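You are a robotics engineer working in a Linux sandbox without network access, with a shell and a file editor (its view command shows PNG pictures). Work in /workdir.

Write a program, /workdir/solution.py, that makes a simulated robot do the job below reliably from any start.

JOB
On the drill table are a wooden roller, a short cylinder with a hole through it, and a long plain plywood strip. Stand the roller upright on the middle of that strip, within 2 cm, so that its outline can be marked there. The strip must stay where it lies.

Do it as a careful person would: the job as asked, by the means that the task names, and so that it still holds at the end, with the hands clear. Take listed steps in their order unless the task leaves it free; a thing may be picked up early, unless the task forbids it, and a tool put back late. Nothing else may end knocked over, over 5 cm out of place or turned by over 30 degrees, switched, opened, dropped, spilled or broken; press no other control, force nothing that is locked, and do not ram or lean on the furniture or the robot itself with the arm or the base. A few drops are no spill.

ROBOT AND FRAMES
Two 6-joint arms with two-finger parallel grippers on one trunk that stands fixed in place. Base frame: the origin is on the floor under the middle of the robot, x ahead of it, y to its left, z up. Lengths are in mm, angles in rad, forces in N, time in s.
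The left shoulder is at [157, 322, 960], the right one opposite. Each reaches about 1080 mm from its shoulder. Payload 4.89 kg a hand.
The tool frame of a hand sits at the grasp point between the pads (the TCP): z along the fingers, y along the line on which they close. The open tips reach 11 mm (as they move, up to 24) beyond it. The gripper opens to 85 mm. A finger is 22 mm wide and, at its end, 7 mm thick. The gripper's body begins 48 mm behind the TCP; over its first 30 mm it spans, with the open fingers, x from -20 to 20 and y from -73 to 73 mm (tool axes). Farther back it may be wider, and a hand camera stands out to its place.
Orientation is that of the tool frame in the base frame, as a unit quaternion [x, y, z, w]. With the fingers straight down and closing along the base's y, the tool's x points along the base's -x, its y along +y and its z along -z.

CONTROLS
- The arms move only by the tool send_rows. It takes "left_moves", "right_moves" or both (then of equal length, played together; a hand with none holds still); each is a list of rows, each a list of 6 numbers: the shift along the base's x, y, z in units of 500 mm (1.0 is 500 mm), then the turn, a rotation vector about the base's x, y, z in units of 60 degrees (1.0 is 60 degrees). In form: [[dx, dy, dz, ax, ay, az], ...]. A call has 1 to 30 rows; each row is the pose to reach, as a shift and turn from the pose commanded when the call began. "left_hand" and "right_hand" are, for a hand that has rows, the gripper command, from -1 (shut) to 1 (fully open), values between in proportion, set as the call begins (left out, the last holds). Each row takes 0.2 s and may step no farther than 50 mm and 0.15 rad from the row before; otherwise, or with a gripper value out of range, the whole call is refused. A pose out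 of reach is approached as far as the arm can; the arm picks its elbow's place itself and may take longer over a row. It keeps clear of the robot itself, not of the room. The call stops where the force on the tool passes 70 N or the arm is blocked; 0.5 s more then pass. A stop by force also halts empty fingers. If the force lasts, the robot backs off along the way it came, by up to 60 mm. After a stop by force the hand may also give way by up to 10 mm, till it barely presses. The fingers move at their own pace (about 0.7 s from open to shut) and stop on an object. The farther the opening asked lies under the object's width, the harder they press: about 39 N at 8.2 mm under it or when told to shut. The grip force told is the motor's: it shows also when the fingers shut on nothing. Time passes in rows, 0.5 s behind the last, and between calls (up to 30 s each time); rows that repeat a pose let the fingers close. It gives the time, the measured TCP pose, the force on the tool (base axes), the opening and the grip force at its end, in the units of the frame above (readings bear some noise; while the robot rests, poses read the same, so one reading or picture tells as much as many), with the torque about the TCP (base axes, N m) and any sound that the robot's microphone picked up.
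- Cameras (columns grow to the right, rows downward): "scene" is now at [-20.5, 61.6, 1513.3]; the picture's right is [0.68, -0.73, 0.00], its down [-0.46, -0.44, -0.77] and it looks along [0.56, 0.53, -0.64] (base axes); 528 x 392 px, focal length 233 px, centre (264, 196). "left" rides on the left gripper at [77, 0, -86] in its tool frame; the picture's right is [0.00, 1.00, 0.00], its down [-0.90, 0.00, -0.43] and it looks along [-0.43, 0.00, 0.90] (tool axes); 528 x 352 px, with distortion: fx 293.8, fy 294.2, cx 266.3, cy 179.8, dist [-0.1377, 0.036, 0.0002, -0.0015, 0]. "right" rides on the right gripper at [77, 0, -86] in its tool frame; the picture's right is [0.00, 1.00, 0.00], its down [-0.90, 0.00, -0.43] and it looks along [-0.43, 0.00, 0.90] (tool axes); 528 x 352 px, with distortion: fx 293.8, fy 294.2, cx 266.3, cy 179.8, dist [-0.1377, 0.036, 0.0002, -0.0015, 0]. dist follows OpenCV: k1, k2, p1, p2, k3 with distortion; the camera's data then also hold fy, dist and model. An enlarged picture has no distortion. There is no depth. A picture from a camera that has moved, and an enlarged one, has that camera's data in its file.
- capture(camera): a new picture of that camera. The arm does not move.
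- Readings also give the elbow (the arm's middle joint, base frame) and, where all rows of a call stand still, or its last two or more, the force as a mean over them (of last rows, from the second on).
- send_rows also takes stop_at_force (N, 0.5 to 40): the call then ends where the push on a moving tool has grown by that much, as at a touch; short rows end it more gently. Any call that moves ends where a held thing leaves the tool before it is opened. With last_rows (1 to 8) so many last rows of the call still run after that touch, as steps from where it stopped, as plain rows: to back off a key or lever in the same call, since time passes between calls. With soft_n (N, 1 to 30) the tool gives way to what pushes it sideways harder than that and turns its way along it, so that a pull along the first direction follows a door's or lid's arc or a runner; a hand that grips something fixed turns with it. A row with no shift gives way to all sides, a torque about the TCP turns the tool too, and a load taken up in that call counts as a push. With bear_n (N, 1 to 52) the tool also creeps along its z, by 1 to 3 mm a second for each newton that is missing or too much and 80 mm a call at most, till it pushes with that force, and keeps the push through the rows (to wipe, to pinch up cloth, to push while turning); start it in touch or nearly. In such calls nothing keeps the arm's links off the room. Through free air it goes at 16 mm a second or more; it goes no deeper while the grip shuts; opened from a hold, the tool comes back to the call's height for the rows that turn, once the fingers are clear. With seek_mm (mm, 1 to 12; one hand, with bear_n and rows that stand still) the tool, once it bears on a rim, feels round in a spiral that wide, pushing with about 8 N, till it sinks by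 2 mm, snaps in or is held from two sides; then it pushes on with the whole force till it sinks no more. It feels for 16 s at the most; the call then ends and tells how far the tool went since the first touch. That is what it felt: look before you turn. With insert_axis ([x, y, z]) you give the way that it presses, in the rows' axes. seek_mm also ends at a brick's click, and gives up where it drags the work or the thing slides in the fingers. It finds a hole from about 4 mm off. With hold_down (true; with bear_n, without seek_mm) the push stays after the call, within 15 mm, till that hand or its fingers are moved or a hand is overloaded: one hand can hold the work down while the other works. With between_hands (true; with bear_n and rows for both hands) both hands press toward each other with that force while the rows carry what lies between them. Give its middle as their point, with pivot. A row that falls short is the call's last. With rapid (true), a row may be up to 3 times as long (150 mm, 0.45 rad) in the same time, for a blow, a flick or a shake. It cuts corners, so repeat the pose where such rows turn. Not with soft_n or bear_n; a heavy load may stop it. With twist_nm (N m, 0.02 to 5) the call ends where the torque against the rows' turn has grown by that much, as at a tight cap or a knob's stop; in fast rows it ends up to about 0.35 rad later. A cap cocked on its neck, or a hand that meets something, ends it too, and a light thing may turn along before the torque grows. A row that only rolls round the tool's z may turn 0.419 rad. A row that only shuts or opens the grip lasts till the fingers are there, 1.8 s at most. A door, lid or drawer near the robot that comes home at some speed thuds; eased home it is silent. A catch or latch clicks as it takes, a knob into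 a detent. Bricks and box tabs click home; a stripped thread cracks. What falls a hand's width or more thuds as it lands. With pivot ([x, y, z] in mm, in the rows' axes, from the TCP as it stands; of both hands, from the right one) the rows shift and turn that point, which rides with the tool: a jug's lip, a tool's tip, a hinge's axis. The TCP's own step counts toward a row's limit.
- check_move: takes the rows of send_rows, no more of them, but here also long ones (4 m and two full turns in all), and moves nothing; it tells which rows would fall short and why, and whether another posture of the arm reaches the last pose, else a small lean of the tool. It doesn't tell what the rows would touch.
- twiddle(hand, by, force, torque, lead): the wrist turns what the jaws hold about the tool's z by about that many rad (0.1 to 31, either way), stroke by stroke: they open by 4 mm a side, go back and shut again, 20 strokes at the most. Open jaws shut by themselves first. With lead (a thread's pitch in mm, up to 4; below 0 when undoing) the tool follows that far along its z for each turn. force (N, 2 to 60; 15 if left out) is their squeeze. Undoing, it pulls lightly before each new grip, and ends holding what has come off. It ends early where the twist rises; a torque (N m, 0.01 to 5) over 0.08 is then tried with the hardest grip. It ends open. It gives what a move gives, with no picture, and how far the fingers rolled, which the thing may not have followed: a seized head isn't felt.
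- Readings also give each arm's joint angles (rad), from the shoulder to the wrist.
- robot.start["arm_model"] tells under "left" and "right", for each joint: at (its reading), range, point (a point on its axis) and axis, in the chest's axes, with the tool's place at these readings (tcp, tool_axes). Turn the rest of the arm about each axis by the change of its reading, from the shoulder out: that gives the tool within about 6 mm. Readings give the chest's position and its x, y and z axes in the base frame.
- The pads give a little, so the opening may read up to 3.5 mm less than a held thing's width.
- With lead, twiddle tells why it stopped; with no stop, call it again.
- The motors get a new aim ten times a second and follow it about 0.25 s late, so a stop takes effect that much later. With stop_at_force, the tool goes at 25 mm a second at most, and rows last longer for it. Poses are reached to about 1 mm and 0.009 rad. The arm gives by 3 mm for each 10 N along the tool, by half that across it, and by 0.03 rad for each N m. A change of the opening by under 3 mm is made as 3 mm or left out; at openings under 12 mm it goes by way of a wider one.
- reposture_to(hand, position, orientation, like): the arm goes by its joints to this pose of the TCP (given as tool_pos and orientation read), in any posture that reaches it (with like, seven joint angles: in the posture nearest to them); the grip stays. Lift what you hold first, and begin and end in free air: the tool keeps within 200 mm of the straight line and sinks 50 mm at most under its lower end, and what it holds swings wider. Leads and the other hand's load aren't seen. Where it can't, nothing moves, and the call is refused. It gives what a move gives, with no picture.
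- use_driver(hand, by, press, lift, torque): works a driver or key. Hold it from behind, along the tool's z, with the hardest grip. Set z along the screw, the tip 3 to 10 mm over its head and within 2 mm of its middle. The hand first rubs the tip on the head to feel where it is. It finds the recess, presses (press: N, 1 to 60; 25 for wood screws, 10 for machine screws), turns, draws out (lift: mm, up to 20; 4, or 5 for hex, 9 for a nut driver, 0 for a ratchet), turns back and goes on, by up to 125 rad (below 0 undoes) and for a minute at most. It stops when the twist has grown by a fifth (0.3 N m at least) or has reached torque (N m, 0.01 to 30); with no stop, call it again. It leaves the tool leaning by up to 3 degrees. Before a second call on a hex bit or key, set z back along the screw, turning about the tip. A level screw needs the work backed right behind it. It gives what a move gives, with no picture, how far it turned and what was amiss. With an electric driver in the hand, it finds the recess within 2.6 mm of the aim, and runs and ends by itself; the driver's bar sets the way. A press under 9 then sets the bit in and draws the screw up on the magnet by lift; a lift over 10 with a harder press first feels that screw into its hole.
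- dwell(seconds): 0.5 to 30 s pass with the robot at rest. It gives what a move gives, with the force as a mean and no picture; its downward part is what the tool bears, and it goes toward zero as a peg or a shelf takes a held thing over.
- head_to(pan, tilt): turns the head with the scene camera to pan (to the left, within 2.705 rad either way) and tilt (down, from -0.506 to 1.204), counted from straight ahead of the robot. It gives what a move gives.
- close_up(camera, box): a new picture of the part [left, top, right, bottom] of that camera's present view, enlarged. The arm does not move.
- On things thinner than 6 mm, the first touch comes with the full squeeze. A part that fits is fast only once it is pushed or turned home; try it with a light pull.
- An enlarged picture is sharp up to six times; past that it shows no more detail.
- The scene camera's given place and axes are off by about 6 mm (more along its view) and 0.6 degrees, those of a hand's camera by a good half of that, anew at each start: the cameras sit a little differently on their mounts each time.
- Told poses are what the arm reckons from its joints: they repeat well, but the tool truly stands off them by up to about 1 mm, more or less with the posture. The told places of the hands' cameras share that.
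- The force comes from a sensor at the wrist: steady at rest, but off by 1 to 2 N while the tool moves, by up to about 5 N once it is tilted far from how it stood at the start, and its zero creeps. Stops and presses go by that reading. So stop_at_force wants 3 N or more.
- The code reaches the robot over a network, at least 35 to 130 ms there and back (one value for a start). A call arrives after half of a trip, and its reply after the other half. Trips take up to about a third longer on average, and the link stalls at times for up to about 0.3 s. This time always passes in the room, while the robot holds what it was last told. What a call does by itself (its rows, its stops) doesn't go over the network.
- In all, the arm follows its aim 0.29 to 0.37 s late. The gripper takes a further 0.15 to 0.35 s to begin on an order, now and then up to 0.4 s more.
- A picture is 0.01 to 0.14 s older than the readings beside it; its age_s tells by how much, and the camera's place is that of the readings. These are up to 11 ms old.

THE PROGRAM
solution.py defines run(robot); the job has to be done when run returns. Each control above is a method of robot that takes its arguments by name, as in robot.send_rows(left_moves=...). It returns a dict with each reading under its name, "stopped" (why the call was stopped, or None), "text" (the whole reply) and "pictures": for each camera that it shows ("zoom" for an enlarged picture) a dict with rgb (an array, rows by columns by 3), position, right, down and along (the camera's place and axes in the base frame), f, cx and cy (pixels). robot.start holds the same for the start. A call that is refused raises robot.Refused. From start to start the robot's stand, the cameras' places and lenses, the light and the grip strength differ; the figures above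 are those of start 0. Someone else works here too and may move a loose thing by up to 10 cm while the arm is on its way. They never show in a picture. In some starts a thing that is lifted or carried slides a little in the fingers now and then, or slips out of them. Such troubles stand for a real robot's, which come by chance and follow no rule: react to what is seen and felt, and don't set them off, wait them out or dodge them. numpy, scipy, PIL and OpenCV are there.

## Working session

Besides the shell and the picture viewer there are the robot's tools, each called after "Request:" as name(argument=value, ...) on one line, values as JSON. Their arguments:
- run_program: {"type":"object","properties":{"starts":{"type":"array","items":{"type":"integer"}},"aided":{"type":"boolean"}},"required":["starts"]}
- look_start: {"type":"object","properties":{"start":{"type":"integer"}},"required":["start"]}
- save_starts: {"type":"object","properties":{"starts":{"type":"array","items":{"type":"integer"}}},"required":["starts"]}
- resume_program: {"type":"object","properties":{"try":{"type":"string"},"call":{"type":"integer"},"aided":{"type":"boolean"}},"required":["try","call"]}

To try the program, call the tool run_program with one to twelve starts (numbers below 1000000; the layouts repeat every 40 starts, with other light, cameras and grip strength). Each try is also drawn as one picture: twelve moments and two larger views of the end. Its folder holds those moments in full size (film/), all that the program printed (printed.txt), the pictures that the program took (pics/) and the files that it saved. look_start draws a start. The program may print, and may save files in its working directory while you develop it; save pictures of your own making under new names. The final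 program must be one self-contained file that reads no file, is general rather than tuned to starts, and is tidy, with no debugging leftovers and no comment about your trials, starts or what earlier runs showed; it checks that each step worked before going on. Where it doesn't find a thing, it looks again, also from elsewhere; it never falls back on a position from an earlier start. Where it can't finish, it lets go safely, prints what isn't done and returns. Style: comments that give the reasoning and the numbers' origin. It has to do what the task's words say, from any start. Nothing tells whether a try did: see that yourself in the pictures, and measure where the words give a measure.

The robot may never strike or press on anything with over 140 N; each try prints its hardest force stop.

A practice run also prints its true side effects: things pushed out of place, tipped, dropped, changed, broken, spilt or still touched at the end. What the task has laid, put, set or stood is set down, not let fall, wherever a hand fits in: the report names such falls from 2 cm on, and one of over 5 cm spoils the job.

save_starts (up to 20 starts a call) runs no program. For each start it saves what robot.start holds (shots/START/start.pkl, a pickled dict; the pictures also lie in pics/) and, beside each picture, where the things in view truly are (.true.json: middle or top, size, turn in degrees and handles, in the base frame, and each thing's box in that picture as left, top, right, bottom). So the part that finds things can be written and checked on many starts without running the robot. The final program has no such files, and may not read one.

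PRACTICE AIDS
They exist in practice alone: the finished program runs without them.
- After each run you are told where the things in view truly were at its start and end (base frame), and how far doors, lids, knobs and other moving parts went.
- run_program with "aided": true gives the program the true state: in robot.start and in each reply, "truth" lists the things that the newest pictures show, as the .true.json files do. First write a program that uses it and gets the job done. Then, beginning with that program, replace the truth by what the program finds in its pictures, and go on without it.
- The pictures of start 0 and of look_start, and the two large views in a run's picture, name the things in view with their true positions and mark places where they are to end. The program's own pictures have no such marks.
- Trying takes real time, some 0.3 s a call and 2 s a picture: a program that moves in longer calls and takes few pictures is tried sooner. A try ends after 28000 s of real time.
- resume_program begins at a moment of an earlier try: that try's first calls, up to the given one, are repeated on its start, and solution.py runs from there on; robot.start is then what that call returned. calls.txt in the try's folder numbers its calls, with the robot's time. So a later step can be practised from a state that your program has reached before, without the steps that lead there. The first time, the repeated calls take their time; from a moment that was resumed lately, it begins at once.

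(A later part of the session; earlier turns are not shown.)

View /tmp/a.png

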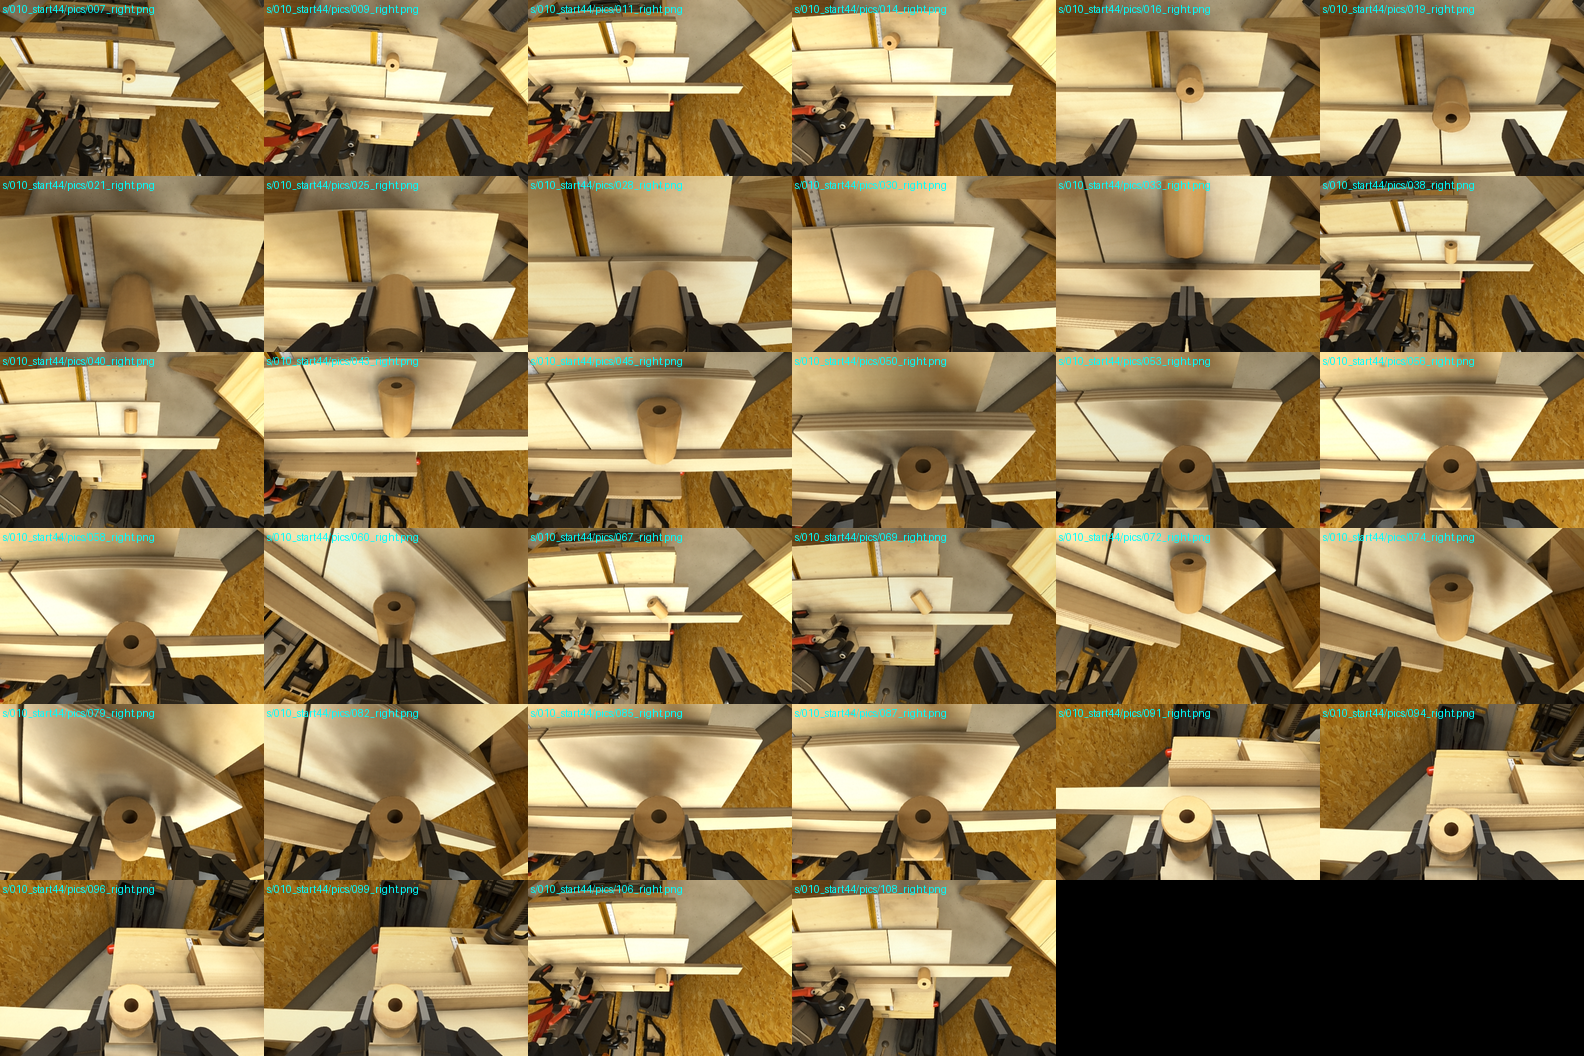

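View /tmp/b.png

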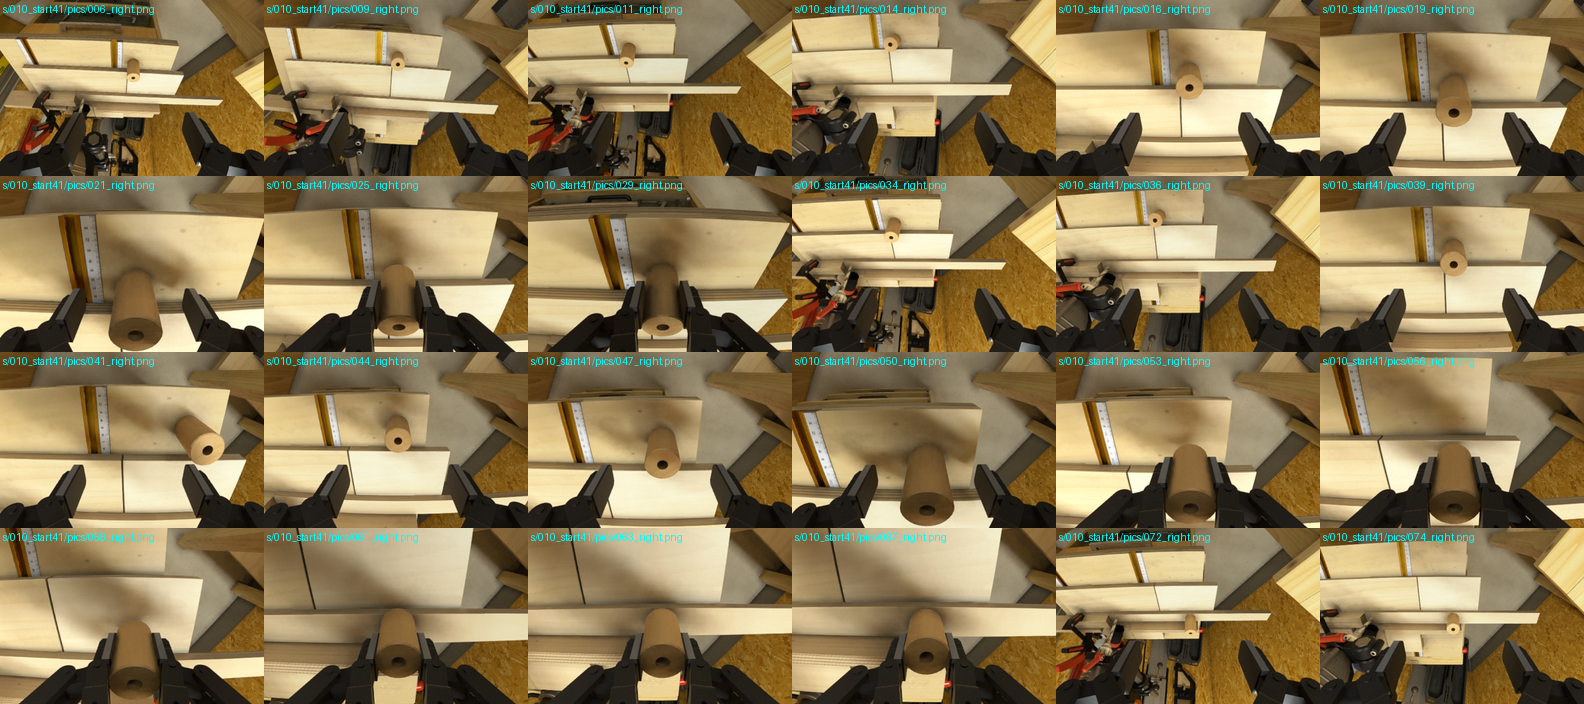

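Request:
run_program(starts=[152,253,354,455,556,657,758,859,960,1061,1162,1263], aided=false)

```text
start 152: the program ran to its end; ended at 53 s after 41 calls; force stops 0; side effects: none; picture: runs/011_start152/film.png
truly, at the start (base frame, mm): wooden roller middle [735.0, -269.0, 855.0], turned -135.0 degrees; plywood strip middle [889.0, -218.0, 850.0], turned -102.0 degrees; chuck sleeve middle [837.0, -454.0, 990.0], turned to 0.0 degrees (shut 0.0, open 180.0); electric drill middle [886.0, -442.0, 1120.0], slid to -0.0 (shut 0.0, open 48.0); drill chuck middle [837.0, -454.0, 981.0], turned to 0.0 degrees (shut 0.0, open 360.0); clamp trigger middle [849.0, -581.0, 999.0], turned to -0.0 degrees (shut 0.0, open 14.0); drill bit middle [837.0, -454.0, 920.0], turned -135.0 degrees; bar clamp middle [860.0, -584.0, 898.0], turned -102.0 degrees; backing board middle [788.0, -459.0, 834.0], turned -102.0 degrees; clamp jaw middle [863.0, -584.0, 934.0], slid to 50.2 (shut 0.0, open 100.0); stop block middle [823.0, -542.0, 863.0], turned -102.0 degrees
truly, at the end (base frame, mm): wooden roller middle [889.0, -212.0, 888.0], turned -130.0 degrees; plywood strip middle [889.0, -218.0, 850.0], turned -102.0 degrees; electric drill middle [886.0, -442.0, 1120.0], slid to -0.0 (shut 0.0, open 48.0); chuck sleeve middle [837.0, -454.0, 990.0], turned to 0.0 degrees (shut 0.0, open 180.0); drill chuck middle [837.0, -454.0, 981.0], turned to 0.0 degrees (shut 0.0, open 360.0); support board middle [839.0, -217.0, 834.0], turned -102.0 degrees; drill bit middle [837.0, -454.0, 920.0], turned -135.0 degrees; drill carriage middle [1028.0, -469.0, 1035.0], slid to -0.0 (shut 0.0, open 27.0); backing board middle [788.0, -459.0, 834.0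], turned -102.0 degrees; drill fence middle [903.0, -466.0, 852.0], slid to 0.0 (shut 0.0, open 20.0); boom crank middle [1104.0, -405.0, 978.0], turned to -0.0 degrees (shut 0.0, open 280.0)
truly, parts that move: chuck sleeve turns from 0 (shut) to 180 (open) degrees: 0 at the start, 0 to 0 on the way, 0 at the end; electric drill slides from 0 (shut) to 48 (open) mm: -0 at the start, -0 to -0 on the way, -0 at the end; drill chuck turns from 0 (shut) to 360 (open) degrees: 0 at the start, 0 to 0 on the way, 0 at the end; clamp trigger turns from 0 (shut) to 14 (open) degrees: -0 at the start, -0 to -0 on the way, -0 at the end; clamp jaw slides from 0 (shut) to 100 (open) mm: 50.2 at the start, 50.2 to 50.2 on the way, 50.2 at the end; orange clamp lever turns from 0 (shut) to 80 (open) degrees: -0 at the start, -0 to -0 on the way, -0 at the end; drill carriage slides from 0 (shut) to 27 (open) mm: -0 at the start, -0 to -0 on the way, -0 at the end; drill fence slides from 0 (shut) to 20 (open) mm: 0 at the start, 0 to 0 on the way, 0 at the end
Done: the roller stands upright on the strip, 3 mm from its middle.

start 253: the program ran to its end; ended at 48 s after 36 calls; force stops 0; side effects: none; picture: runs/011_start253/film.png
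truly, at the start (base frame, mm): wooden roller middle [771.0, -304.0, 855.0], turned -135.0 degrees; plywood strip middle [924.0, -254.0, 850.0], turned -102.0 degrees
truly, at the end (base frame, mm): wooden roller middle [922.0, -253.0, 888.0], turned -134.0 degrees; plywood strip middle [924.0, -254.0, 850.0], turned -102.0 degrees; electric drill middle [921.0, -478.0, 1120.0], slid to -0.0 (shut 0.0, open 48.0); chuck sleeve middle [872.0, -490.0, 990.0], turned to 0.0 degrees (shut 0.0, open 180.0); drill chuck middle [872.0, -490.0, 981.0], turned to 0.0 degrees (shut 0.0, open 360.0); support board middle [874.0, -252.0, 834.0], turned -102.0 degrees; drill bit middle [872.0, -490.0, 920.0], turned -135.0 degrees; drill carriage middle [1064.0, -504.0, 1035.0], slid to -0.0 (shut 0.0, open 27.0); backing board middle [823.0, -494.0, 834.0], turned -102.0 degrees; drill fence middle [939.0, -501.0, 852.0], slid to 0.0 (shut 0.0, open 20.0); boom crank middle [1139.0, -440.0, 978.0], turned to -0.0 degrees (shut 0.0, open 280.0)
truly, parts that move: chuck sleeve turns from 0 (shut) to 180 (open) degrees: 0 at the start, 0 to 0 on the way, 0 at the end; drill chuck turns from 0 (shut) to 360 (open) degrees: 0 at the start, 0 to 0 on the way, 0 at the end; electric drill slides from 0 (shut) to 48 (open) mm: -0 at the start, -0 to -0 on the way, -0 at the end; orange clamp lever turns from 0 (shut) to 80 (open) degrees: -0 at the start, -0 to -0 on the way, -0 at the end; clamp trigger turns from 0 (shut) to 14 (open) degrees: -0 at the start, -0 to -0 on the way, -0 at the end; drill carriage slides from 0 (shut) to 27 (open) mm: -0 at the start, -0 to -0 on the way, -0 at the end; drill fence slides from 0 (shut) to 20 (open) mm: 0 at the start, 0 to 0 on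 the way, 0 at the end; clamp jaw slides from 0 (shut) to 100 (open) mm: 50.2 at the start, 50.2 to 50.2 on the way, 50.2 at the end
Done: the roller stands upright on the strip, 3 mm from its middle.

start 354: the program ran to its end; ended at 50 s after 36 calls; force stops 0; side effects: none; picture: runs/011_start354/film.png
truly, at the start (base frame, mm): wooden roller middle [735.0, -269.0, 855.0], turned -135.0 degrees; plywood strip middle [889.0, -218.0, 850.0], turned -102.0 degrees; gear slider middle [796.0, -465.0, 1091.0], slid to -0.0 (shut 0.0, open 22.0); electric drill middle [886.0, -442.0, 1120.0], slid to -0.0 (shut 0.0, open 48.0); chuck sleeve middle [837.0, -454.0, 990.0], turned to 0.0 degrees (shut 0.0, open 180.0); drill chuck middle [837.0, -454.0, 981.0], turned to 0.0 degrees (shut 0.0, open 360.0); clamp trigger middle [849.0, -581.0, 999.0], turned to -0.0 degrees (shut 0.0, open 14.0); drill bit middle [837.0, -454.0, 920.0], turned -135.0 degrees; bar clamp middle [860.0, -584.0, 898.0], turned -102.0 degrees; clamp jaw middle [863.0, -584.0, 934.0], slid to 50.2 (shut 0.0, open 100.0); backing board middle [788.0, -459.0, 834.0], turned -102.0 degrees; stop block middle [823.0, -542.0, 863.0], turned -102.0 degrees; feed lever middle [980.0, -542.0, 1098.0], turned to -0.0 degrees (shut 0.0, open 100.0)
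truly, at the end (base frame, mm): wooden roller middle [888.0, -216.0, 888.0], turned -134.0 degrees; plywood strip middle [889.0, -218.0, 850.0], turned -102.0 degrees; electric drill middle [886.0, -442.0, 1120.0], slid to -0.0 (shut 0.0, open 48.0); chuck sleeve middle [837.0, -454.0, 990.0], turned to 0.0 degrees (shut 0.0, open 180.0); drill chuck middle [837.0, -454.0, 981.0], turned to 0.0 degrees (shut 0.0, open 360.0); support board middle [839.0, -217.0, 834.0], turned -102.0 degrees; drill bit middle [837.0, -454.0, 920.0], turned -135.0 degrees; drill carriage middle [1028.0, -469.0, 1035.0], slid to -0.0 (shut 0.0, open 27.0); backing board middle [788.0, -459.0, 834.0], turned -102.0 degrees; drill fence middle [903.0, -466.0, 852.0], slid to 0.0 (shut 0.0, open 20.0); boom crank middle [1104.0, -405.0, 978.0], turned to -0.0 degrees (shut 0.0, open 280.0)
truly, parts that move: gear slider slides from 0 (shut) to 22 (open) mm: -0 at the start, -0 to -0 on the way, -0 at the end; electric drill slides from 0 (shut) to 48 (open) mm: -0 at the start, -0 to -0 on the way, -0 at the end; chuck sleeve turns from 0 (shut) to 180 (open) degrees: 0 at the start, 0 to 0 on the way, 0 at the end; drill chuck turns from 0 (shut) to 360 (open) degrees: 0 at the start, 0 to 0 on the way, 0 at the end; clamp trigger turns from 0 (shut) to 14 (open) degrees: -0 at the start, -0 to -0 on the way, -0 at the end; clamp jaw slides from 0 (shut) to 100 (open) mm: 50.2 at the start, 50.2 to 50.2 on the way, 50.2 at the end; feed lever turns from 0 (shut) to 100 (open) degrees: -0 at the start, -0 to -0 on the way, -0 at the end; drill run switch slides from 0 (shut) to 16 (open) mm: 0 at the start, 0 to 0 on the way, 0 at the end
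Done: the roller stands upright on the strip, 2 mm from its middle.

start 455: the program ran to its end; ended at 51 s after 36 calls; force stops 0; side effects: none; picture: runs/011_start455/film.png
truly, at the start (base frame, mm): wooden roller middle [660.0, 330.0, 855.0], turned -90.0 degrees; plywood strip middle [733.0, 474.0, 850.0], turned -57.0 degrees; support board middle [697.0, 439.0, 834.0], turned -57.0 degrees; backing board middle [832.0, 232.0, 834.0], turned -57.0 degrees; electric drill middle [889.0, 313.0, 1120.0], slid to -0.0 (shut 0.0, open 48.0); bar clamp middle [971.0, 195.0, 898.0], turned -57.0 degrees; clamp trigger middle [961.0, 189.0, 999.0], turned to -0.0 degrees (shut 0.0, open 14.0); stop block middle [915.0, 198.0, 863.0], turned -57.0 degrees
truly, at the end (base frame, mm): wooden roller middle [730.0, 474.0, 888.0], turned -90.0 degrees; plywood strip middle [733.0, 474.0, 850.0], turned -57.0 degrees; electric drill middle [889.0, 313.0, 1120.0], slid to -0.0 (shut 0.0, open 48.0); chuck sleeve middle [863.0, 270.0, 990.0], turned to 0.0 degrees (shut 0.0, open 180.0); drill chuck middle [863.0, 270.0, 981.0], turned to 0.0 degrees (shut 0.0, open 360.0); support board middle [697.0, 439.0, 834.0], turned -57.0 degrees; drill bit middle [863.0, 270.0, 920.0], turned -90.0 degrees; drill carriage middle [1009.0, 395.0, 1035.0], slid to -0.0 (shut 0.0, open 27.0); backing board middle [832.0, 232.0, 834.0], turned -57.0 degrees; clamp trigger middle [961.0, 189.0, 999.0], turned to -0.0 degrees (shut 0.0, open 14.0); drill fence middle [918.0, 309.0, 852.0], slid to 0.0 (shut 0.0, open 20.0); boom crank middle [1017.0, 494.0, 978.0], turned to -0.0 degrees (shut 0.0, open 280.0)
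truly, parts that move: electric drill slides from 0 (shut) to 48 (open) mm: -0 at the start, -0 to -0 on the way, -0 at the end; clamp trigger turns from 0 (shut) to 14 (open) degrees: -0 at the start, -0 to -0 on the way, -0 at the end; gear slider slides from 0 (shut) to 22 (open) mm: -0 at the start, -0 to -0 on the way, -0 at the end; chuck sleeve turns from 0 (shut) to 180 (open) degrees: 0 at the start, 0 to 0 on the way, 0 at the end; drill chuck turns from 0 (shut) to 360 (open) degrees: 0 at the start, 0 to 0 on the way, 0 at the end; drill run switch slides from 0 (shut) to 16 (open) mm: 0 at the start, 0 to 0 on the way, 0 at the end; orange clamp lever turns from 0 (shut) to 80 (open) degrees: -0 at the start, -0 to -0 on the way, -0 at the end; drill carriage slides from 0 (shut) to 27 (open) mm: -0 at the start, -0 to -0 on the way, -0 at the end
Done: the roller stands upright on the strip, 2 mm from its middle.

start 556: the program ran to its end; ended at 50 s after 38 calls; force stops 0; side effects: none; picture: runs/011_start556/film.png
truly, at the start (base frame, mm): wooden roller middle [735.0, -269.0, 855.0], turned -135.0 degrees; plywood strip middle [889.0, -218.0, 850.0], turned -102.0 degrees; chuck sleeve middle [837.0, -454.0, 990.0], turned to 0.0 degrees (shut 0.0, open 180.0); drill chuck middle [837.0, -454.0, 981.0], turned to 0.0 degrees (shut 0.0, open 360.0); drill bit middle [837.0, -454.0, 920.0], turned -135.0 degrees; electric drill middle [886.0, -442.0, 1120.0], slid to -0.0 (shut 0.0, open 48.0); backing board middle [788.0, -459.0, 834.0], turned -102.0 degrees; bar clamp middle [860.0, -584.0, 898.0], turned -102.0 degrees; stop block middle [823.0, -542.0, 863.0], turned -102.0 degrees; clamp jaw middle [863.0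, -584.0, 934.0], slid to 50.2 (shut 0.0, open 100.0); orange clamp lever middle [975.0, -399.0, 1104.0], turned to -0.0 degrees (shut 0.0, open 80.0); drill fence middle [903.0, -466.0, 852.0], slid to 0.0 (shut 0.0, open 20.0)
truly, at the end (base frame, mm): wooden roller middle [890.0, -216.0, 888.0], turned -125.0 degrees; plywood strip middle [889.0, -218.0, 850.0], turned -102.0 degrees; electric drill middle [886.0, -442.0, 1120.0], slid to -0.0 (shut 0.0, open 48.0); orange clamp lever middle [975.0, -399.0, 1104.0], turned to -0.0 degrees (shut 0.0, open 80.0); chuck sleeve middle [837.0, -454.0, 990.0], turned to 0.0 degrees (shut 0.0, open 180.0); drill chuck middle [837.0, -454.0, 981.0], turned to 0.0 degrees (shut 0.0, open 360.0); support board middle [839.0, -217.0, 834.0], turned -102.0 degrees; drill bit middle [837.0, -454.0, 920.0], turned -135.0 degrees; drill carriage middle [1028.0, -469.0, 1035.0], slid to -0.0 (shut 0.0, open 27.0); backing board middle [788.0, -459.0, 834.0], turned -102.0 degrees; drill fence middle [903.0, -466.0, 852.0], slid to 0.0 (shut 0.0, open 20.0); boom crank middle [1104.0, -405.0, 978.0], turned to -0.0 degrees (shut 0.0, open 280.0)
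truly, parts that move: chuck sleeve turns from 0 (shut) to 180 (open) degrees: 0 at the start, 0 to 0 on the way, 0 at the end; drill chuck turns from 0 (shut) to 360 (open) degrees: 0 at the start, 0 to 0 on the way, 0 at the end; electric drill slides from 0 (shut) to 48 (open) mm: -0 at the start, -0 to -0 on the way, -0 at the end; clamp jaw slides from 0 (shut) to 100 (open) mm: 50.2 at the start, 50.2 to 50.2 on the way, 50.2 at the end; orange clamp lever turns from 0 (shut) to 80 (open) degrees: -0 at the start, -0 to -0 on the way, -0 at the end; drill fence slides from 0 (shut) to 20 (open) mm: 0 at the start, 0 to 0 on the way, 0 at the end; clamp trigger turns from 0 (shut) to 14 (open) degrees: -0 at the start, -0 to -0 on the way, -0 at the end; drill carriage slides from 0 (shut) to 27 (open) mm: -0 at the start, -0 to -0 on the way, -0 at the end
Done: the roller stands upright on the strip, 1 mm from its middle.

start 657: the program ran to its end; ended at 52 s after 41 calls; force stops 0; side effects: none; picture: runs/011_start657/film.png
truly, at the start (base frame, mm): wooden roller middle [735.0, -269.0, 855.0], turned -135.0 degrees; plywood strip middle [889.0, -218.0, 850.0], turned -102.0 degrees; chuck sleeve middle [837.0, -454.0, 990.0], turned to 0.0 degrees (shut 0.0, open 180.0); drill chuck middle [837.0, -454.0, 981.0], turned to 0.0 degrees (shut 0.0, open 360.0); electric drill middle [886.0, -442.0, 1120.0], slid to -0.0 (shut 0.0, open 48.0); clear case lid middle [837.0, 359.0, 1015.0], turned to 0.0 degrees (shut 0.0, open 120.0); drill bit middle [837.0, -454.0, 920.0], turned -135.0 degrees; dowel pin middle [826.0, 385.0, 1038.0], turned -45.0 degrees; clamp trigger middle [849.0, -581.0, 999.0], turned to -0.0 degrees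 (shut 0.0, open 14.0); backing board middle [788.0, -459.0, 834.0], turned -102.0 degrees; dowel pin middle [856.0, 378.0, 1038.0], turned -45.0 degrees; bar clamp middle [860.0, -584.0, 898.0], turned -102.0 degrees; dowel case middle [849.0, 371.0, 980.0], turned -135.0 degrees; stop block middle [823.0, -542.0, 863.0], turned -102.0 degrees
truly, at the end (base frame, mm): wooden roller middle [888.0, -215.0, 888.0], turned -134.0 degrees; plywood strip middle [889.0, -218.0, 850.0], turned -102.0 degrees; electric drill middle [886.0, -442.0, 1120.0], slid to -0.0 (shut 0.0, open 48.0); orange clamp lever middle [975.0, -399.0, 1104.0], turned to -0.0 degrees (shut 0.0, open 80.0); chuck sleeve middle [837.0, -454.0, 990.0], turned to 0.0 degrees (shut 0.0, open 180.0); drill chuck middle [837.0, -454.0, 981.0], turned to 0.0 degrees (shut 0.0, open 360.0); support board middle [839.0, -217.0, 834.0], turned -102.0 degrees; drill bit middle [837.0, -454.0, 920.0], turned -135.0 degrees; drill carriage middle [1028.0, -469.0, 1035.0], slid to -0.0 (shut 0.0, open 27.0); backing board middle [788.0, -459.0, 834.0], turned -102.0 degrees; drill fence middle [903.0, -466.0, 852.0], slid to 0.0 (shut 0.0, open 20.0); boom crank middle [1104.0, -405.0, 978.0], turned to -0.0 degrees (shut 0.0, open 280.0)
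truly, parts that move: chuck sleeve turns from 0 (shut) to 180 (open) degrees: 0 at the start, 0 to 0 on the way, 0 at the end; drill chuck turns from 0 (shut) to 360 (open) degrees: 0 at the start, 0 to 0 on the way, 0 at the end; electric drill slides from 0 (shut) to 48 (open) mm: -0 at the start, -0 to -0 on the way, -0 at the end; clear case lid turns from 0 (shut) to 120 (open) degrees: 0 at the start, 0 to 0 on the way, 0 at the end; clamp trigger turns from 0 (shut) to 14 (open) degrees: -0 at the start, -0 to -0 on the way, -0 at the end; gear slider slides from 0 (shut) to 22 (open) mm: -0 at the start, -0 to -0 on the way, -0 at the end; drill run switch slides from 0 (shut) to 16 (open) mm: 0 at the start, 0 to 0 on the way, 0 at the end; drill trigger slides from 0 (shut) to 7 (open) mm: -0 at the start, -0 to -0 on the way, -0 at the end
Done: the roller stands upright on the strip, 1 mm from its middle.

start 758: the program ran to its end; ended at 48 s after 40 calls; force stops 0; side effects: none; picture: runs/011_start758/film.png
truly, at the start (base frame, mm): wooden roller middle [735.0, -269.0, 855.0], turned -135.0 degrees; plywood strip middle [889.0, -218.0, 850.0], turned -102.0 degrees; gear slider middle [796.0, -465.0, 1091.0], slid to -0.0 (shut 0.0, open 22.0); chuck sleeve middle [837.0, -454.0, 990.0], turned to 0.0 degrees (shut 0.0, open 180.0); drill chuck middle [837.0, -454.0, 981.0], turned to 0.0 degrees (shut 0.0, open 360.0); drill bit middle [837.0, -454.0, 920.0], turned -135.0 degrees; electric drill middle [886.0, -442.0, 1120.0], slid to -0.0 (shut 0.0, open 48.0); clamp trigger middle [849.0, -581.0, 999.0], turned to -0.0 degrees (shut 0.0, open 14.0); bar clamp middle [860.0, -584.0, 898.0], turned -102.0 degrees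; backing board middle [788.0, -459.0, 834.0], turned -102.0 degrees; stop block middle [823.0, -542.0, 863.0], turned -102.0 degrees; clamp jaw middle [863.0, -584.0, 934.0], slid to 50.2 (shut 0.0, open 100.0); orange clamp lever middle [975.0, -399.0, 1104.0], turned to -0.0 degrees (shut 0.0, open 80.0); drill fence middle [903.0, -466.0, 852.0], slid to 0.0 (shut 0.0, open 20.0)
truly, at the end (base frame, mm): wooden roller middle [890.0, -212.0, 888.0], turned -124.0 degrees; plywood strip middle [889.0, -218.0, 850.0], turned -102.0 degrees; electric drill middle [886.0, -442.0, 1120.0], slid to -0.0 (shut 0.0, open 48.0); gear slider middle [796.0, -465.0, 1091.0], slid to -0.0 (shut 0.0, open 22.0); orange clamp lever middle [975.0, -399.0, 1104.0], turned to -0.0 degrees (shut 0.0, open 80.0); chuck sleeve middle [837.0, -454.0, 990.0], turned to 0.0 degrees (shut 0.0, open 180.0); drill chuck middle [837.0, -454.0, 981.0], turned to 0.0 degrees (shut 0.0, open 360.0); support board middle [839.0, -217.0, 834.0], turned -102.0 degrees; drill bit middle [837.0, -454.0, 920.0], turned -135.0 degrees; drill carriage middle [1028.0, -469.0, 1035.0], slid to -0.0 (shut 0.0, open 27.0); backing board middle [788.0, -459.0, 834.0], turned -102.0 degrees; drill fence middle [903.0, -466.0, 852.0], slid to 0.0 (shut 0.0, open 20.0); boom crank middle [1104.0, -405.0, 978.0], turned to -0.0 degrees (shut 0.0, open 280.0)
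truly, parts that move: gear slider slides from 0 (shut) to 22 (open) mm: -0 at the start, -0 to -0 on the way, -0 at the end; chuck sleeve turns from 0 (shut) to 180 (open) degrees: 0 at the start, 0 to 0 on the way, 0 at the end; drill chuck turns from 0 (shut) to 360 (open) degrees: 0 at the start, 0 to 0 on the way, 0 at the end; electric drill slides from 0 (shut) to 48 (open) mm: -0 at the start, -0 to -0 on the way, -0 at the end; clamp trigger turns from 0 (shut) to 14 (open) degrees: -0 at the start, -0 to -0 on the way, -0 at the end; clamp jaw slides from 0 (shut) to 100 (open) mm: 50.2 at the start, 50.2 to 50.2 on the way, 50.2 at the end; orange clamp lever turns from 0 (shut) to 80 (open) degrees: -0 at the start, -0 to -0 on the way, -0 at the end; drill fence slides from 0 (shut) to 20 (open) mm: 0 at the start, 0 to 0 on the way, 0 at the end
Done: the roller stands upright on the strip, 3 mm from its middle.

start 859: the program ran to its end; ended at 57 s after 41 calls; force stops 0; side effects: none; picture: runs/011_start859/film.png
truly, at the start (base frame, mm): wooden roller middle [771.0, -304.0, 855.0], turned -135.0 degrees; plywood strip middle [924.0, -254.0, 850.0], turned -102.0 degrees; chuck sleeve middle [872.0, -490.0, 990.0], turned to 0.0 degrees (shut 0.0, open 180.0); drill chuck middle [872.0, -490.0, 981.0], turned to 0.0 degrees (shut 0.0, open 360.0); electric drill middle [921.0, -478.0, 1120.0], slid to -0.0 (shut 0.0, open 48.0); drill bit middle [872.0, -490.0, 920.0], turned -135.0 degrees; clamp trigger middle [884.0, -617.0, 999.0], turned to -0.0 degrees (shut 0.0, open 14.0); backing board middle [823.0, -494.0, 834.0], turned -102.0 degrees; bar clamp middle [895.0, -619.0, 898.0], turned -102.0 degrees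; stop block middle [858.0, -577.0, 863.0], turned -102.0 degrees; clamp jaw middle [898.0, -620.0, 934.0], slid to 50.2 (shut 0.0, open 100.0); clear case lid middle [873.0, 324.0, 1015.0], turned to 0.0 degrees (shut 0.0, open 120.0); support board middle [874.0, -253.0, 834.0], turned -102.0 degrees; drill fence middle [939.0, -501.0, 852.0], slid to 0.0 (shut 0.0, open 20.0)
truly, at the end (base frame, mm): wooden roller middle [923.0, -250.0, 888.0], turned -135.0 degrees; plywood strip middle [924.0, -254.0, 850.0], turned -102.0 degrees; electric drill middle [921.0, -478.0, 1120.0], slid to -0.0 (shut 0.0, open 48.0); chuck sleeve middle [872.0, -490.0, 990.0], turned to 0.0 degrees (shut 0.0, open 180.0); drill chuck middle [872.0, -490.0, 981.0], turned to 0.0 degrees (shut 0.0, open 360.0); support board middle [874.0, -253.0, 834.0], turned -102.0 degrees; drill bit middle [872.0, -490.0, 920.0], turned -135.0 degrees; drill carriage middle [1064.0, -504.0, 1035.0], slid to -0.0 (shut 0.0, open 27.0); backing board middle [823.0, -494.0, 834.0], turned -102.0 degrees; drill fence middle [939.0, -501.0, 852.0], slid to 0.0 (shut 0.0, open 20.0); boom crank middle [1139.0, -440.0, 978.0], turned to -0.0 degrees (shut 0.0, open 280.0)
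truly, parts that move: chuck sleeve turns from 0 (shut) to 180 (open) degrees: 0 at the start, 0 to 0 on the way, 0 at the end; drill chuck turns from 0 (shut) to 360 (open) degrees: 0 at the start, 0 to 0 on the way, 0 at the end; electric drill slides from 0 (shut) to 48 (open) mm: -0 at the start, -0 to -0 on the way, -0 at the end; clamp trigger turns from 0 (shut) to 14 (open) degrees: -0 at the start, -0 to -0 on the way, -0 at the end; clamp jaw slides from 0 (shut) to 100 (open) mm: 50.2 at the start, 50.2 to 50.2 on the way, 50.2 at the end; clear case lid turns from 0 (shut) to 120 (open) degrees: 0 at the start, 0 to 0 on the way, 0 at the end; drill fence slides from 0 (shut) to 20 (open) mm: 0 at the start, 0 to 0 on the way, 0 at the end; orange clamp lever turns from 0 (shut) to 80 (open) degrees: -0 at the start, -0 to -0 on the way, -0 at the end
Done: the roller stands upright on the strip, 1 mm from its middle.

start 960: the program ran to its end; ended at 53 s after 41 calls; force stops 0; side effects: none; picture: runs/011_start960/film.png
truly, at the start (base frame, mm): wooden roller middle [660.0, 330.0, 855.0], turned -90.0 degrees; plywood strip middle [733.0, 474.0, 850.0], turned -57.0 degrees; support board middle [697.0, 439.0, 834.0], turned -57.0 degrees; dowel case middle [288.0, 863.0, 980.0], turned -90.0 degrees
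truly, at the end (base frame, mm): wooden roller middle [730.0, 476.0, 888.0], turned -94.0 degrees; plywood strip middle [733.0, 474.0, 850.0], turned -57.0 degrees; electric drill middle [889.0, 313.0, 1120.0], slid to -0.0 (shut 0.0, open 48.0); chuck sleeve middle [863.0, 270.0, 990.0], turned to 0.0 degrees (shut 0.0, open 180.0); drill chuck middle [863.0, 270.0, 981.0], turned to 0.0 degrees (shut 0.0, open 360.0); support board middle [697.0, 439.0, 834.0], turned -57.0 degrees; drill bit middle [863.0, 270.0, 920.0], turned -90.0 degrees; drill carriage middle [1009.0, 395.0, 1035.0], slid to -0.0 (shut 0.0, open 27.0); backing board middle [832.0, 233.0, 834.0], turned -57.0 degrees; clamp trigger middle [961.0, 189.0, 999.0], turned to -0.0 degrees (shut 0.0, open 14.0); drill fence middle [918.0, 309.0, 852.0], slid to 0.0 (shut 0.0, open 20.0); boom crank middle [1017.0, 494.0, 978.0], turned to -0.0 degrees (shut 0.0, open 280.0)
truly, parts that move: chuck sleeve turns from 0 (shut) to 180 (open) degrees: 0 at the start, 0 to 0 on the way, 0 at the end; drill chuck turns from 0 (shut) to 360 (open) degrees: 0 at the start, 0 to 0 on the way, 0 at the end; electric drill slides from 0 (shut) to 48 (open) mm: -0 at the start, -0 to -0 on the way, -0 at the end; gear slider slides from 0 (shut) to 22 (open) mm: -0 at the start, -0 to -0 on the way, -0 at the end; orange clamp lever turns from 0 (shut) to 80 (open) degrees: -0 at the start, -0 to -0 on the way, -0 at the end; clamp trigger turns from 0 (shut) to 14 (open) degrees: -0 at the start, -0 to -0 on the way, -0 at the end; drill carriage slides from 0 (shut) to 27 (open) mm: -0 at the start, -0 to -0 on the way, -0 at the end; drill fence slides from 0 (shut) to 20 (open) mm: 0 at the start, 0 to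 0 on the way, 0 at the end
Done: the roller stands upright on the strip, 2 mm from its middle.

start 1061: the program ran to its end; ended at 52 s after 41 calls; force stops 0; side effects: none; picture: runs/011_start1061/film.png
truly, at the start (base frame, mm): wooden roller middle [660.0, 330.0, 855.0], turned -90.0 degrees; plywood strip middle [733.0, 474.0, 850.0], turned -57.0 degrees; support board middle [697.0, 439.0, 834.0], turned -57.0 degrees; backing board middle [832.0, 233.0, 834.0], turned -57.0 degrees; bar clamp middle [971.0, 195.0, 898.0], turned -57.0 degrees; clamp trigger middle [961.0, 189.0, 999.0], turned to -0.0 degrees (shut 0.0, open 14.0); electric drill middle [889.0, 313.0, 1120.0], slid to -0.0 (shut 0.0, open 48.0); stop block middle [915.0, 199.0, 863.0], turned -57.0 degrees
truly, at the end (base frame, mm): wooden roller middle [730.0, 475.0, 888.0], turned -99.0 degrees; plywood strip middle [733.0, 474.0, 850.0], turned -57.0 degrees; electric drill middle [889.0, 313.0, 1120.0], slid to -0.0 (shut 0.0, open 48.0); chuck sleeve middle [863.0, 270.0, 990.0], turned to 0.0 degrees (shut 0.0, open 180.0); drill chuck middle [863.0, 270.0, 981.0], turned to 0.0 degrees (shut 0.0, open 360.0); support board middle [697.0, 439.0, 834.0], turned -57.0 degrees; drill bit middle [863.0, 270.0, 920.0], turned -90.0 degrees; drill carriage middle [1009.0, 395.0, 1035.0], slid to -0.0 (shut 0.0, open 27.0); backing board middle [832.0, 233.0, 834.0], turned -57.0 degrees; clamp trigger middle [961.0, 189.0, 999.0], turned to -0.0 degrees (shut 0.0, open 14.0); drill fence middle [918.0, 309.0, 852.0], slid to 0.0 (shut 0.0, open 20.0); boom crank middle [1017.0, 494.0, 978.0], turned to -0.0 degrees (shut 0.0, open 280.0)
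truly, parts that move: clamp trigger turns from 0 (shut) to 14 (open) degrees: -0 at the start, -0 to -0 on the way, -0 at the end; electric drill slides from 0 (shut) to 48 (open) mm: -0 at the start, -0 to -0 on the way, -0 at the end; gear slider slides from 0 (shut) to 22 (open) mm: -0 at the start, -0 to -0 on the way, -0 at the end; chuck sleeve turns from 0 (shut) to 180 (open) degrees: 0 at the start, 0 to 0 on the way, 0 at the end; drill chuck turns from 0 (shut) to 360 (open) degrees: 0 at the start, 0 to 0 on the way, 0 at the end; drill run switch slides from 0 (shut) to 16 (open) mm: 0 at the start, 0 to 0 on the way, 0 at the end; orange clamp lever turns from 0 (shut) to 80 (open) degrees: -0 at the start, -0 to -0 on the way, -0 at the end; drill carriage slides from 0 (shut) to 27 (open) mm: -0 at the start, -0 to -0 on the way, -0 at the end
Done: the roller stands upright on the strip, 1 mm from its middle.

start 1162: the program ran to its end; ended at 50 s after 36 calls; force stops 0; side effects: none; picture: runs/011_start1162/film.png
truly, at the start (base frame, mm): wooden roller middle [735.0, -269.0, 855.0], turned -135.0 degrees; plywood strip middle [889.0, -218.0, 850.0], turned -102.0 degrees; gear slider middle [796.0, -465.0, 1091.0], slid to -0.0 (shut 0.0, open 22.0); chuck sleeve middle [837.0, -454.0, 990.0], turned to 0.0 degrees (shut 0.0, open 180.0); clear case lid middle [837.0, 359.0, 1015.0], turned to 0.0 degrees (shut 0.0, open 120.0); drill bit middle [837.0, -454.0, 920.0], turned -135.0 degrees; backing board middle [788.0, -459.0, 834.0], turned -102.0 degrees; bar clamp middle [860.0, -584.0, 898.0], turned -102.0 degrees; clamp trigger middle [849.0, -581.0, 999.0], turned to -0.0 degrees (shut 0.0, open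 14.0); electric drill middle [886.0, -442.0, 1120.0], slid to -0.0 (shut 0.0, open 48.0); dowel case middle [849.0, 371.0, 980.0], turned -135.0 degrees; stop block middle [823.0, -542.0, 863.0], turned -102.0 degrees
truly, at the end (base frame, mm): wooden roller middle [887.0, -217.0, 888.0], turned -124.0 degrees; plywood strip middle [889.0, -218.0, 850.0], turned -102.0 degrees; electric drill middle [886.0, -442.0, 1120.0], slid to -0.0 (shut 0.0, open 48.0); gear slider middle [796.0, -465.0, 1091.0], slid to -0.0 (shut 0.0, open 22.0); orange clamp lever middle [975.0, -399.0, 1104.0], turned to -0.0 degrees (shut 0.0, open 80.0); chuck sleeve middle [837.0, -454.0, 990.0], turned to 0.0 degrees (shut 0.0, open 180.0); drill chuck middle [837.0, -454.0, 981.0], turned to 0.0 degrees (shut 0.0, open 360.0); support board middle [839.0, -217.0, 834.0], turned -102.0 degrees; drill bit middle [837.0, -454.0, 920.0], turned -135.0 degrees; drill carriage middle [1028.0, -469.0, 1035.0], slid to -0.0 (shut 0.0, open 27.0); backing board middle [788.0, -459.0, 834.0], turned -102.0 degrees; drill fence middle [903.0, -466.0, 852.0], slid to 0.0 (shut 0.0, open 20.0); boom crank middle [1104.0, -405.0, 978.0], turned to -0.0 degrees (shut 0.0, open 280.0)
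truly, parts that move: gear slider slides from 0 (shut) to 22 (open) mm: -0 at the start, -0 to -0 on the way, -0 at the end; chuck sleeve turns from 0 (shut) to 180 (open) degrees: 0 at the start, 0 to 0 on the way, 0 at the end; clear case lid turns from 0 (shut) to 120 (open) degrees: 0 at the start, 0 to 0 on the way, 0 at the end; clamp trigger turns from 0 (shut) to 14 (open) degrees: -0 at the start, -0 to -0 on the way, -0 at the end; electric drill slides from 0 (shut) to 48 (open) mm: -0 at the start, -0 to -0 on the way, -0 at the end; orange clamp lever turns from 0 (shut) to 80 (open) degrees: -0 at the start, -0 to -0 on the way, -0 at the end; drill carriage slides from 0 (shut) to 27 (open) mm: -0 at the start, -0 to -0 on the way, -0 at the end; drill fence slides from 0 (shut) to 20 (open) mm: 0 at the start, 0 to 0 on the way, 0 at the end
Done: the roller stands upright on the strip, 3 mm from its middle.

start 1263: the program ran to its end; ended at 51 s after 36 calls; force stops 0; side effects: none; picture: runs/011_start1263/film.png
truly, at the start (base frame, mm): wooden roller middle [735.0, -269.0, 855.0], turned -135.0 degrees; plywood strip middle [889.0, -218.0, 850.0], turned -102.0 degrees; gear slider middle [796.0, -465.0, 1091.0], slid to -0.0 (shut 0.0, open 22.0); chuck sleeve middle [837.0, -454.0, 990.0], turned to 0.0 degrees (shut 0.0, open 180.0); drill chuck middle [837.0, -454.0, 981.0], turned to 0.0 degrees (shut 0.0, open 360.0); electric drill middle [886.0, -442.0, 1120.0], slid to -0.0 (shut 0.0, open 48.0); clamp trigger middle [849.0, -581.0, 999.0], turned to -0.0 degrees (shut 0.0, open 14.0); bar clamp middle [860.0, -584.0, 898.0], turned -102.0 degrees; drill bit middle [837.0, -454.0, 920.0], turned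 -135.0 degrees
truly, at the end (base frame, mm): wooden roller middle [889.0, -213.0, 888.0], turned -133.0 degrees; plywood strip middle [889.0, -218.0, 850.0], turned -102.0 degrees; electric drill middle [886.0, -442.0, 1120.0], slid to -0.0 (shut 0.0, open 48.0); gear slider middle [796.0, -465.0, 1091.0], slid to -0.0 (shut 0.0, open 22.0); orange clamp lever middle [975.0, -399.0, 1104.0], turned to -0.0 degrees (shut 0.0, open 80.0); chuck sleeve middle [837.0, -454.0, 990.0], turned to 0.0 degrees (shut 0.0, open 180.0); drill chuck middle [837.0, -454.0, 981.0], turned to 0.0 degrees (shut 0.0, open 360.0); support board middle [839.0, -217.0, 834.0], turned -102.0 degrees; drill bit middle [837.0, -454.0, 920.0], turned -135.0 degrees; drill carriage middle [1028.0, -469.0, 1035.0], slid to -0.0 (shut 0.0, open 27.0); backing board middle [788.0, -459.0, 834.0], turned -102.0 degrees; drill fence middle [903.0, -466.0, 852.0], slid to 0.0 (shut 0.0, open 20.0); boom crank middle [1104.0, -405.0, 978.0], turned to -0.0 degrees (shut 0.0, open 280.0)
truly, parts that move: gear slider slides from 0 (shut) to 22 (open) mm: -0 at the start, -0 to -0 on the way, -0 at the end; chuck sleeve turns from 0 (shut) to 180 (open) degrees: 0 at the start, 0 to 0 on the way, 0 at the end; drill chuck turns from 0 (shut) to 360 (open) degrees: 0 at the start, 0 to 0 on the way, 0 at the end; electric drill slides from 0 (shut) to 48 (open) mm: -0 at the start, -0 to -0 on the way, -0 at the end; clamp trigger turns from 0 (shut) to 14 (open) degrees: -0 at the start, -0 to -0 on the way, -0 at the end; orange clamp lever turns from 0 (shut) to 80 (open) degrees: -0 at the start, -0 to -0 on the way, -0 at the end; drill carriage slides from 0 (shut) to 27 (open) mm: -0 at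 the start, -0 to -0 on the way, -0 at the end; drill fence slides from 0 (shut) to 20 (open) mm: 0 at the start, 0 to 0 on the way, 0 at the end
Done: the roller stands upright on the strip, 1 mm from its middle.
```

```bash
cd /workdir && python3 - <<'E'
import glob,os,re
from PIL import Image,ImageDraw
runs=sorted(glob.glob('runs/01[01]_*'))
W,H=196,190
S=Image.new('RGB',(W*8,H*6))
for k,r in enumerate(runs):
    ps=[p for p in sorted(glob.glob(r+'/pics/*.png')) if re.search('(left|right)',p) and '/000_' not in p]
    for j,p in enumerate((ps[4+2],ps[-3])):
        im=Image.open(p).convert('RGB').crop((126,80,406,352)).resize((W,H))
        ImageDraw.Draw(im).text((2,2),r[9:]+' '+os.path.basename(p)[:3]+' n=%d'%len(ps),fill=(0,255,255))
        S.paste(im,((k%4*2+j)*W,k//4*H))
S.save('/tmp/a.png')
E
cmp solution.py dev/main.py && echo same
```

```text
same
```

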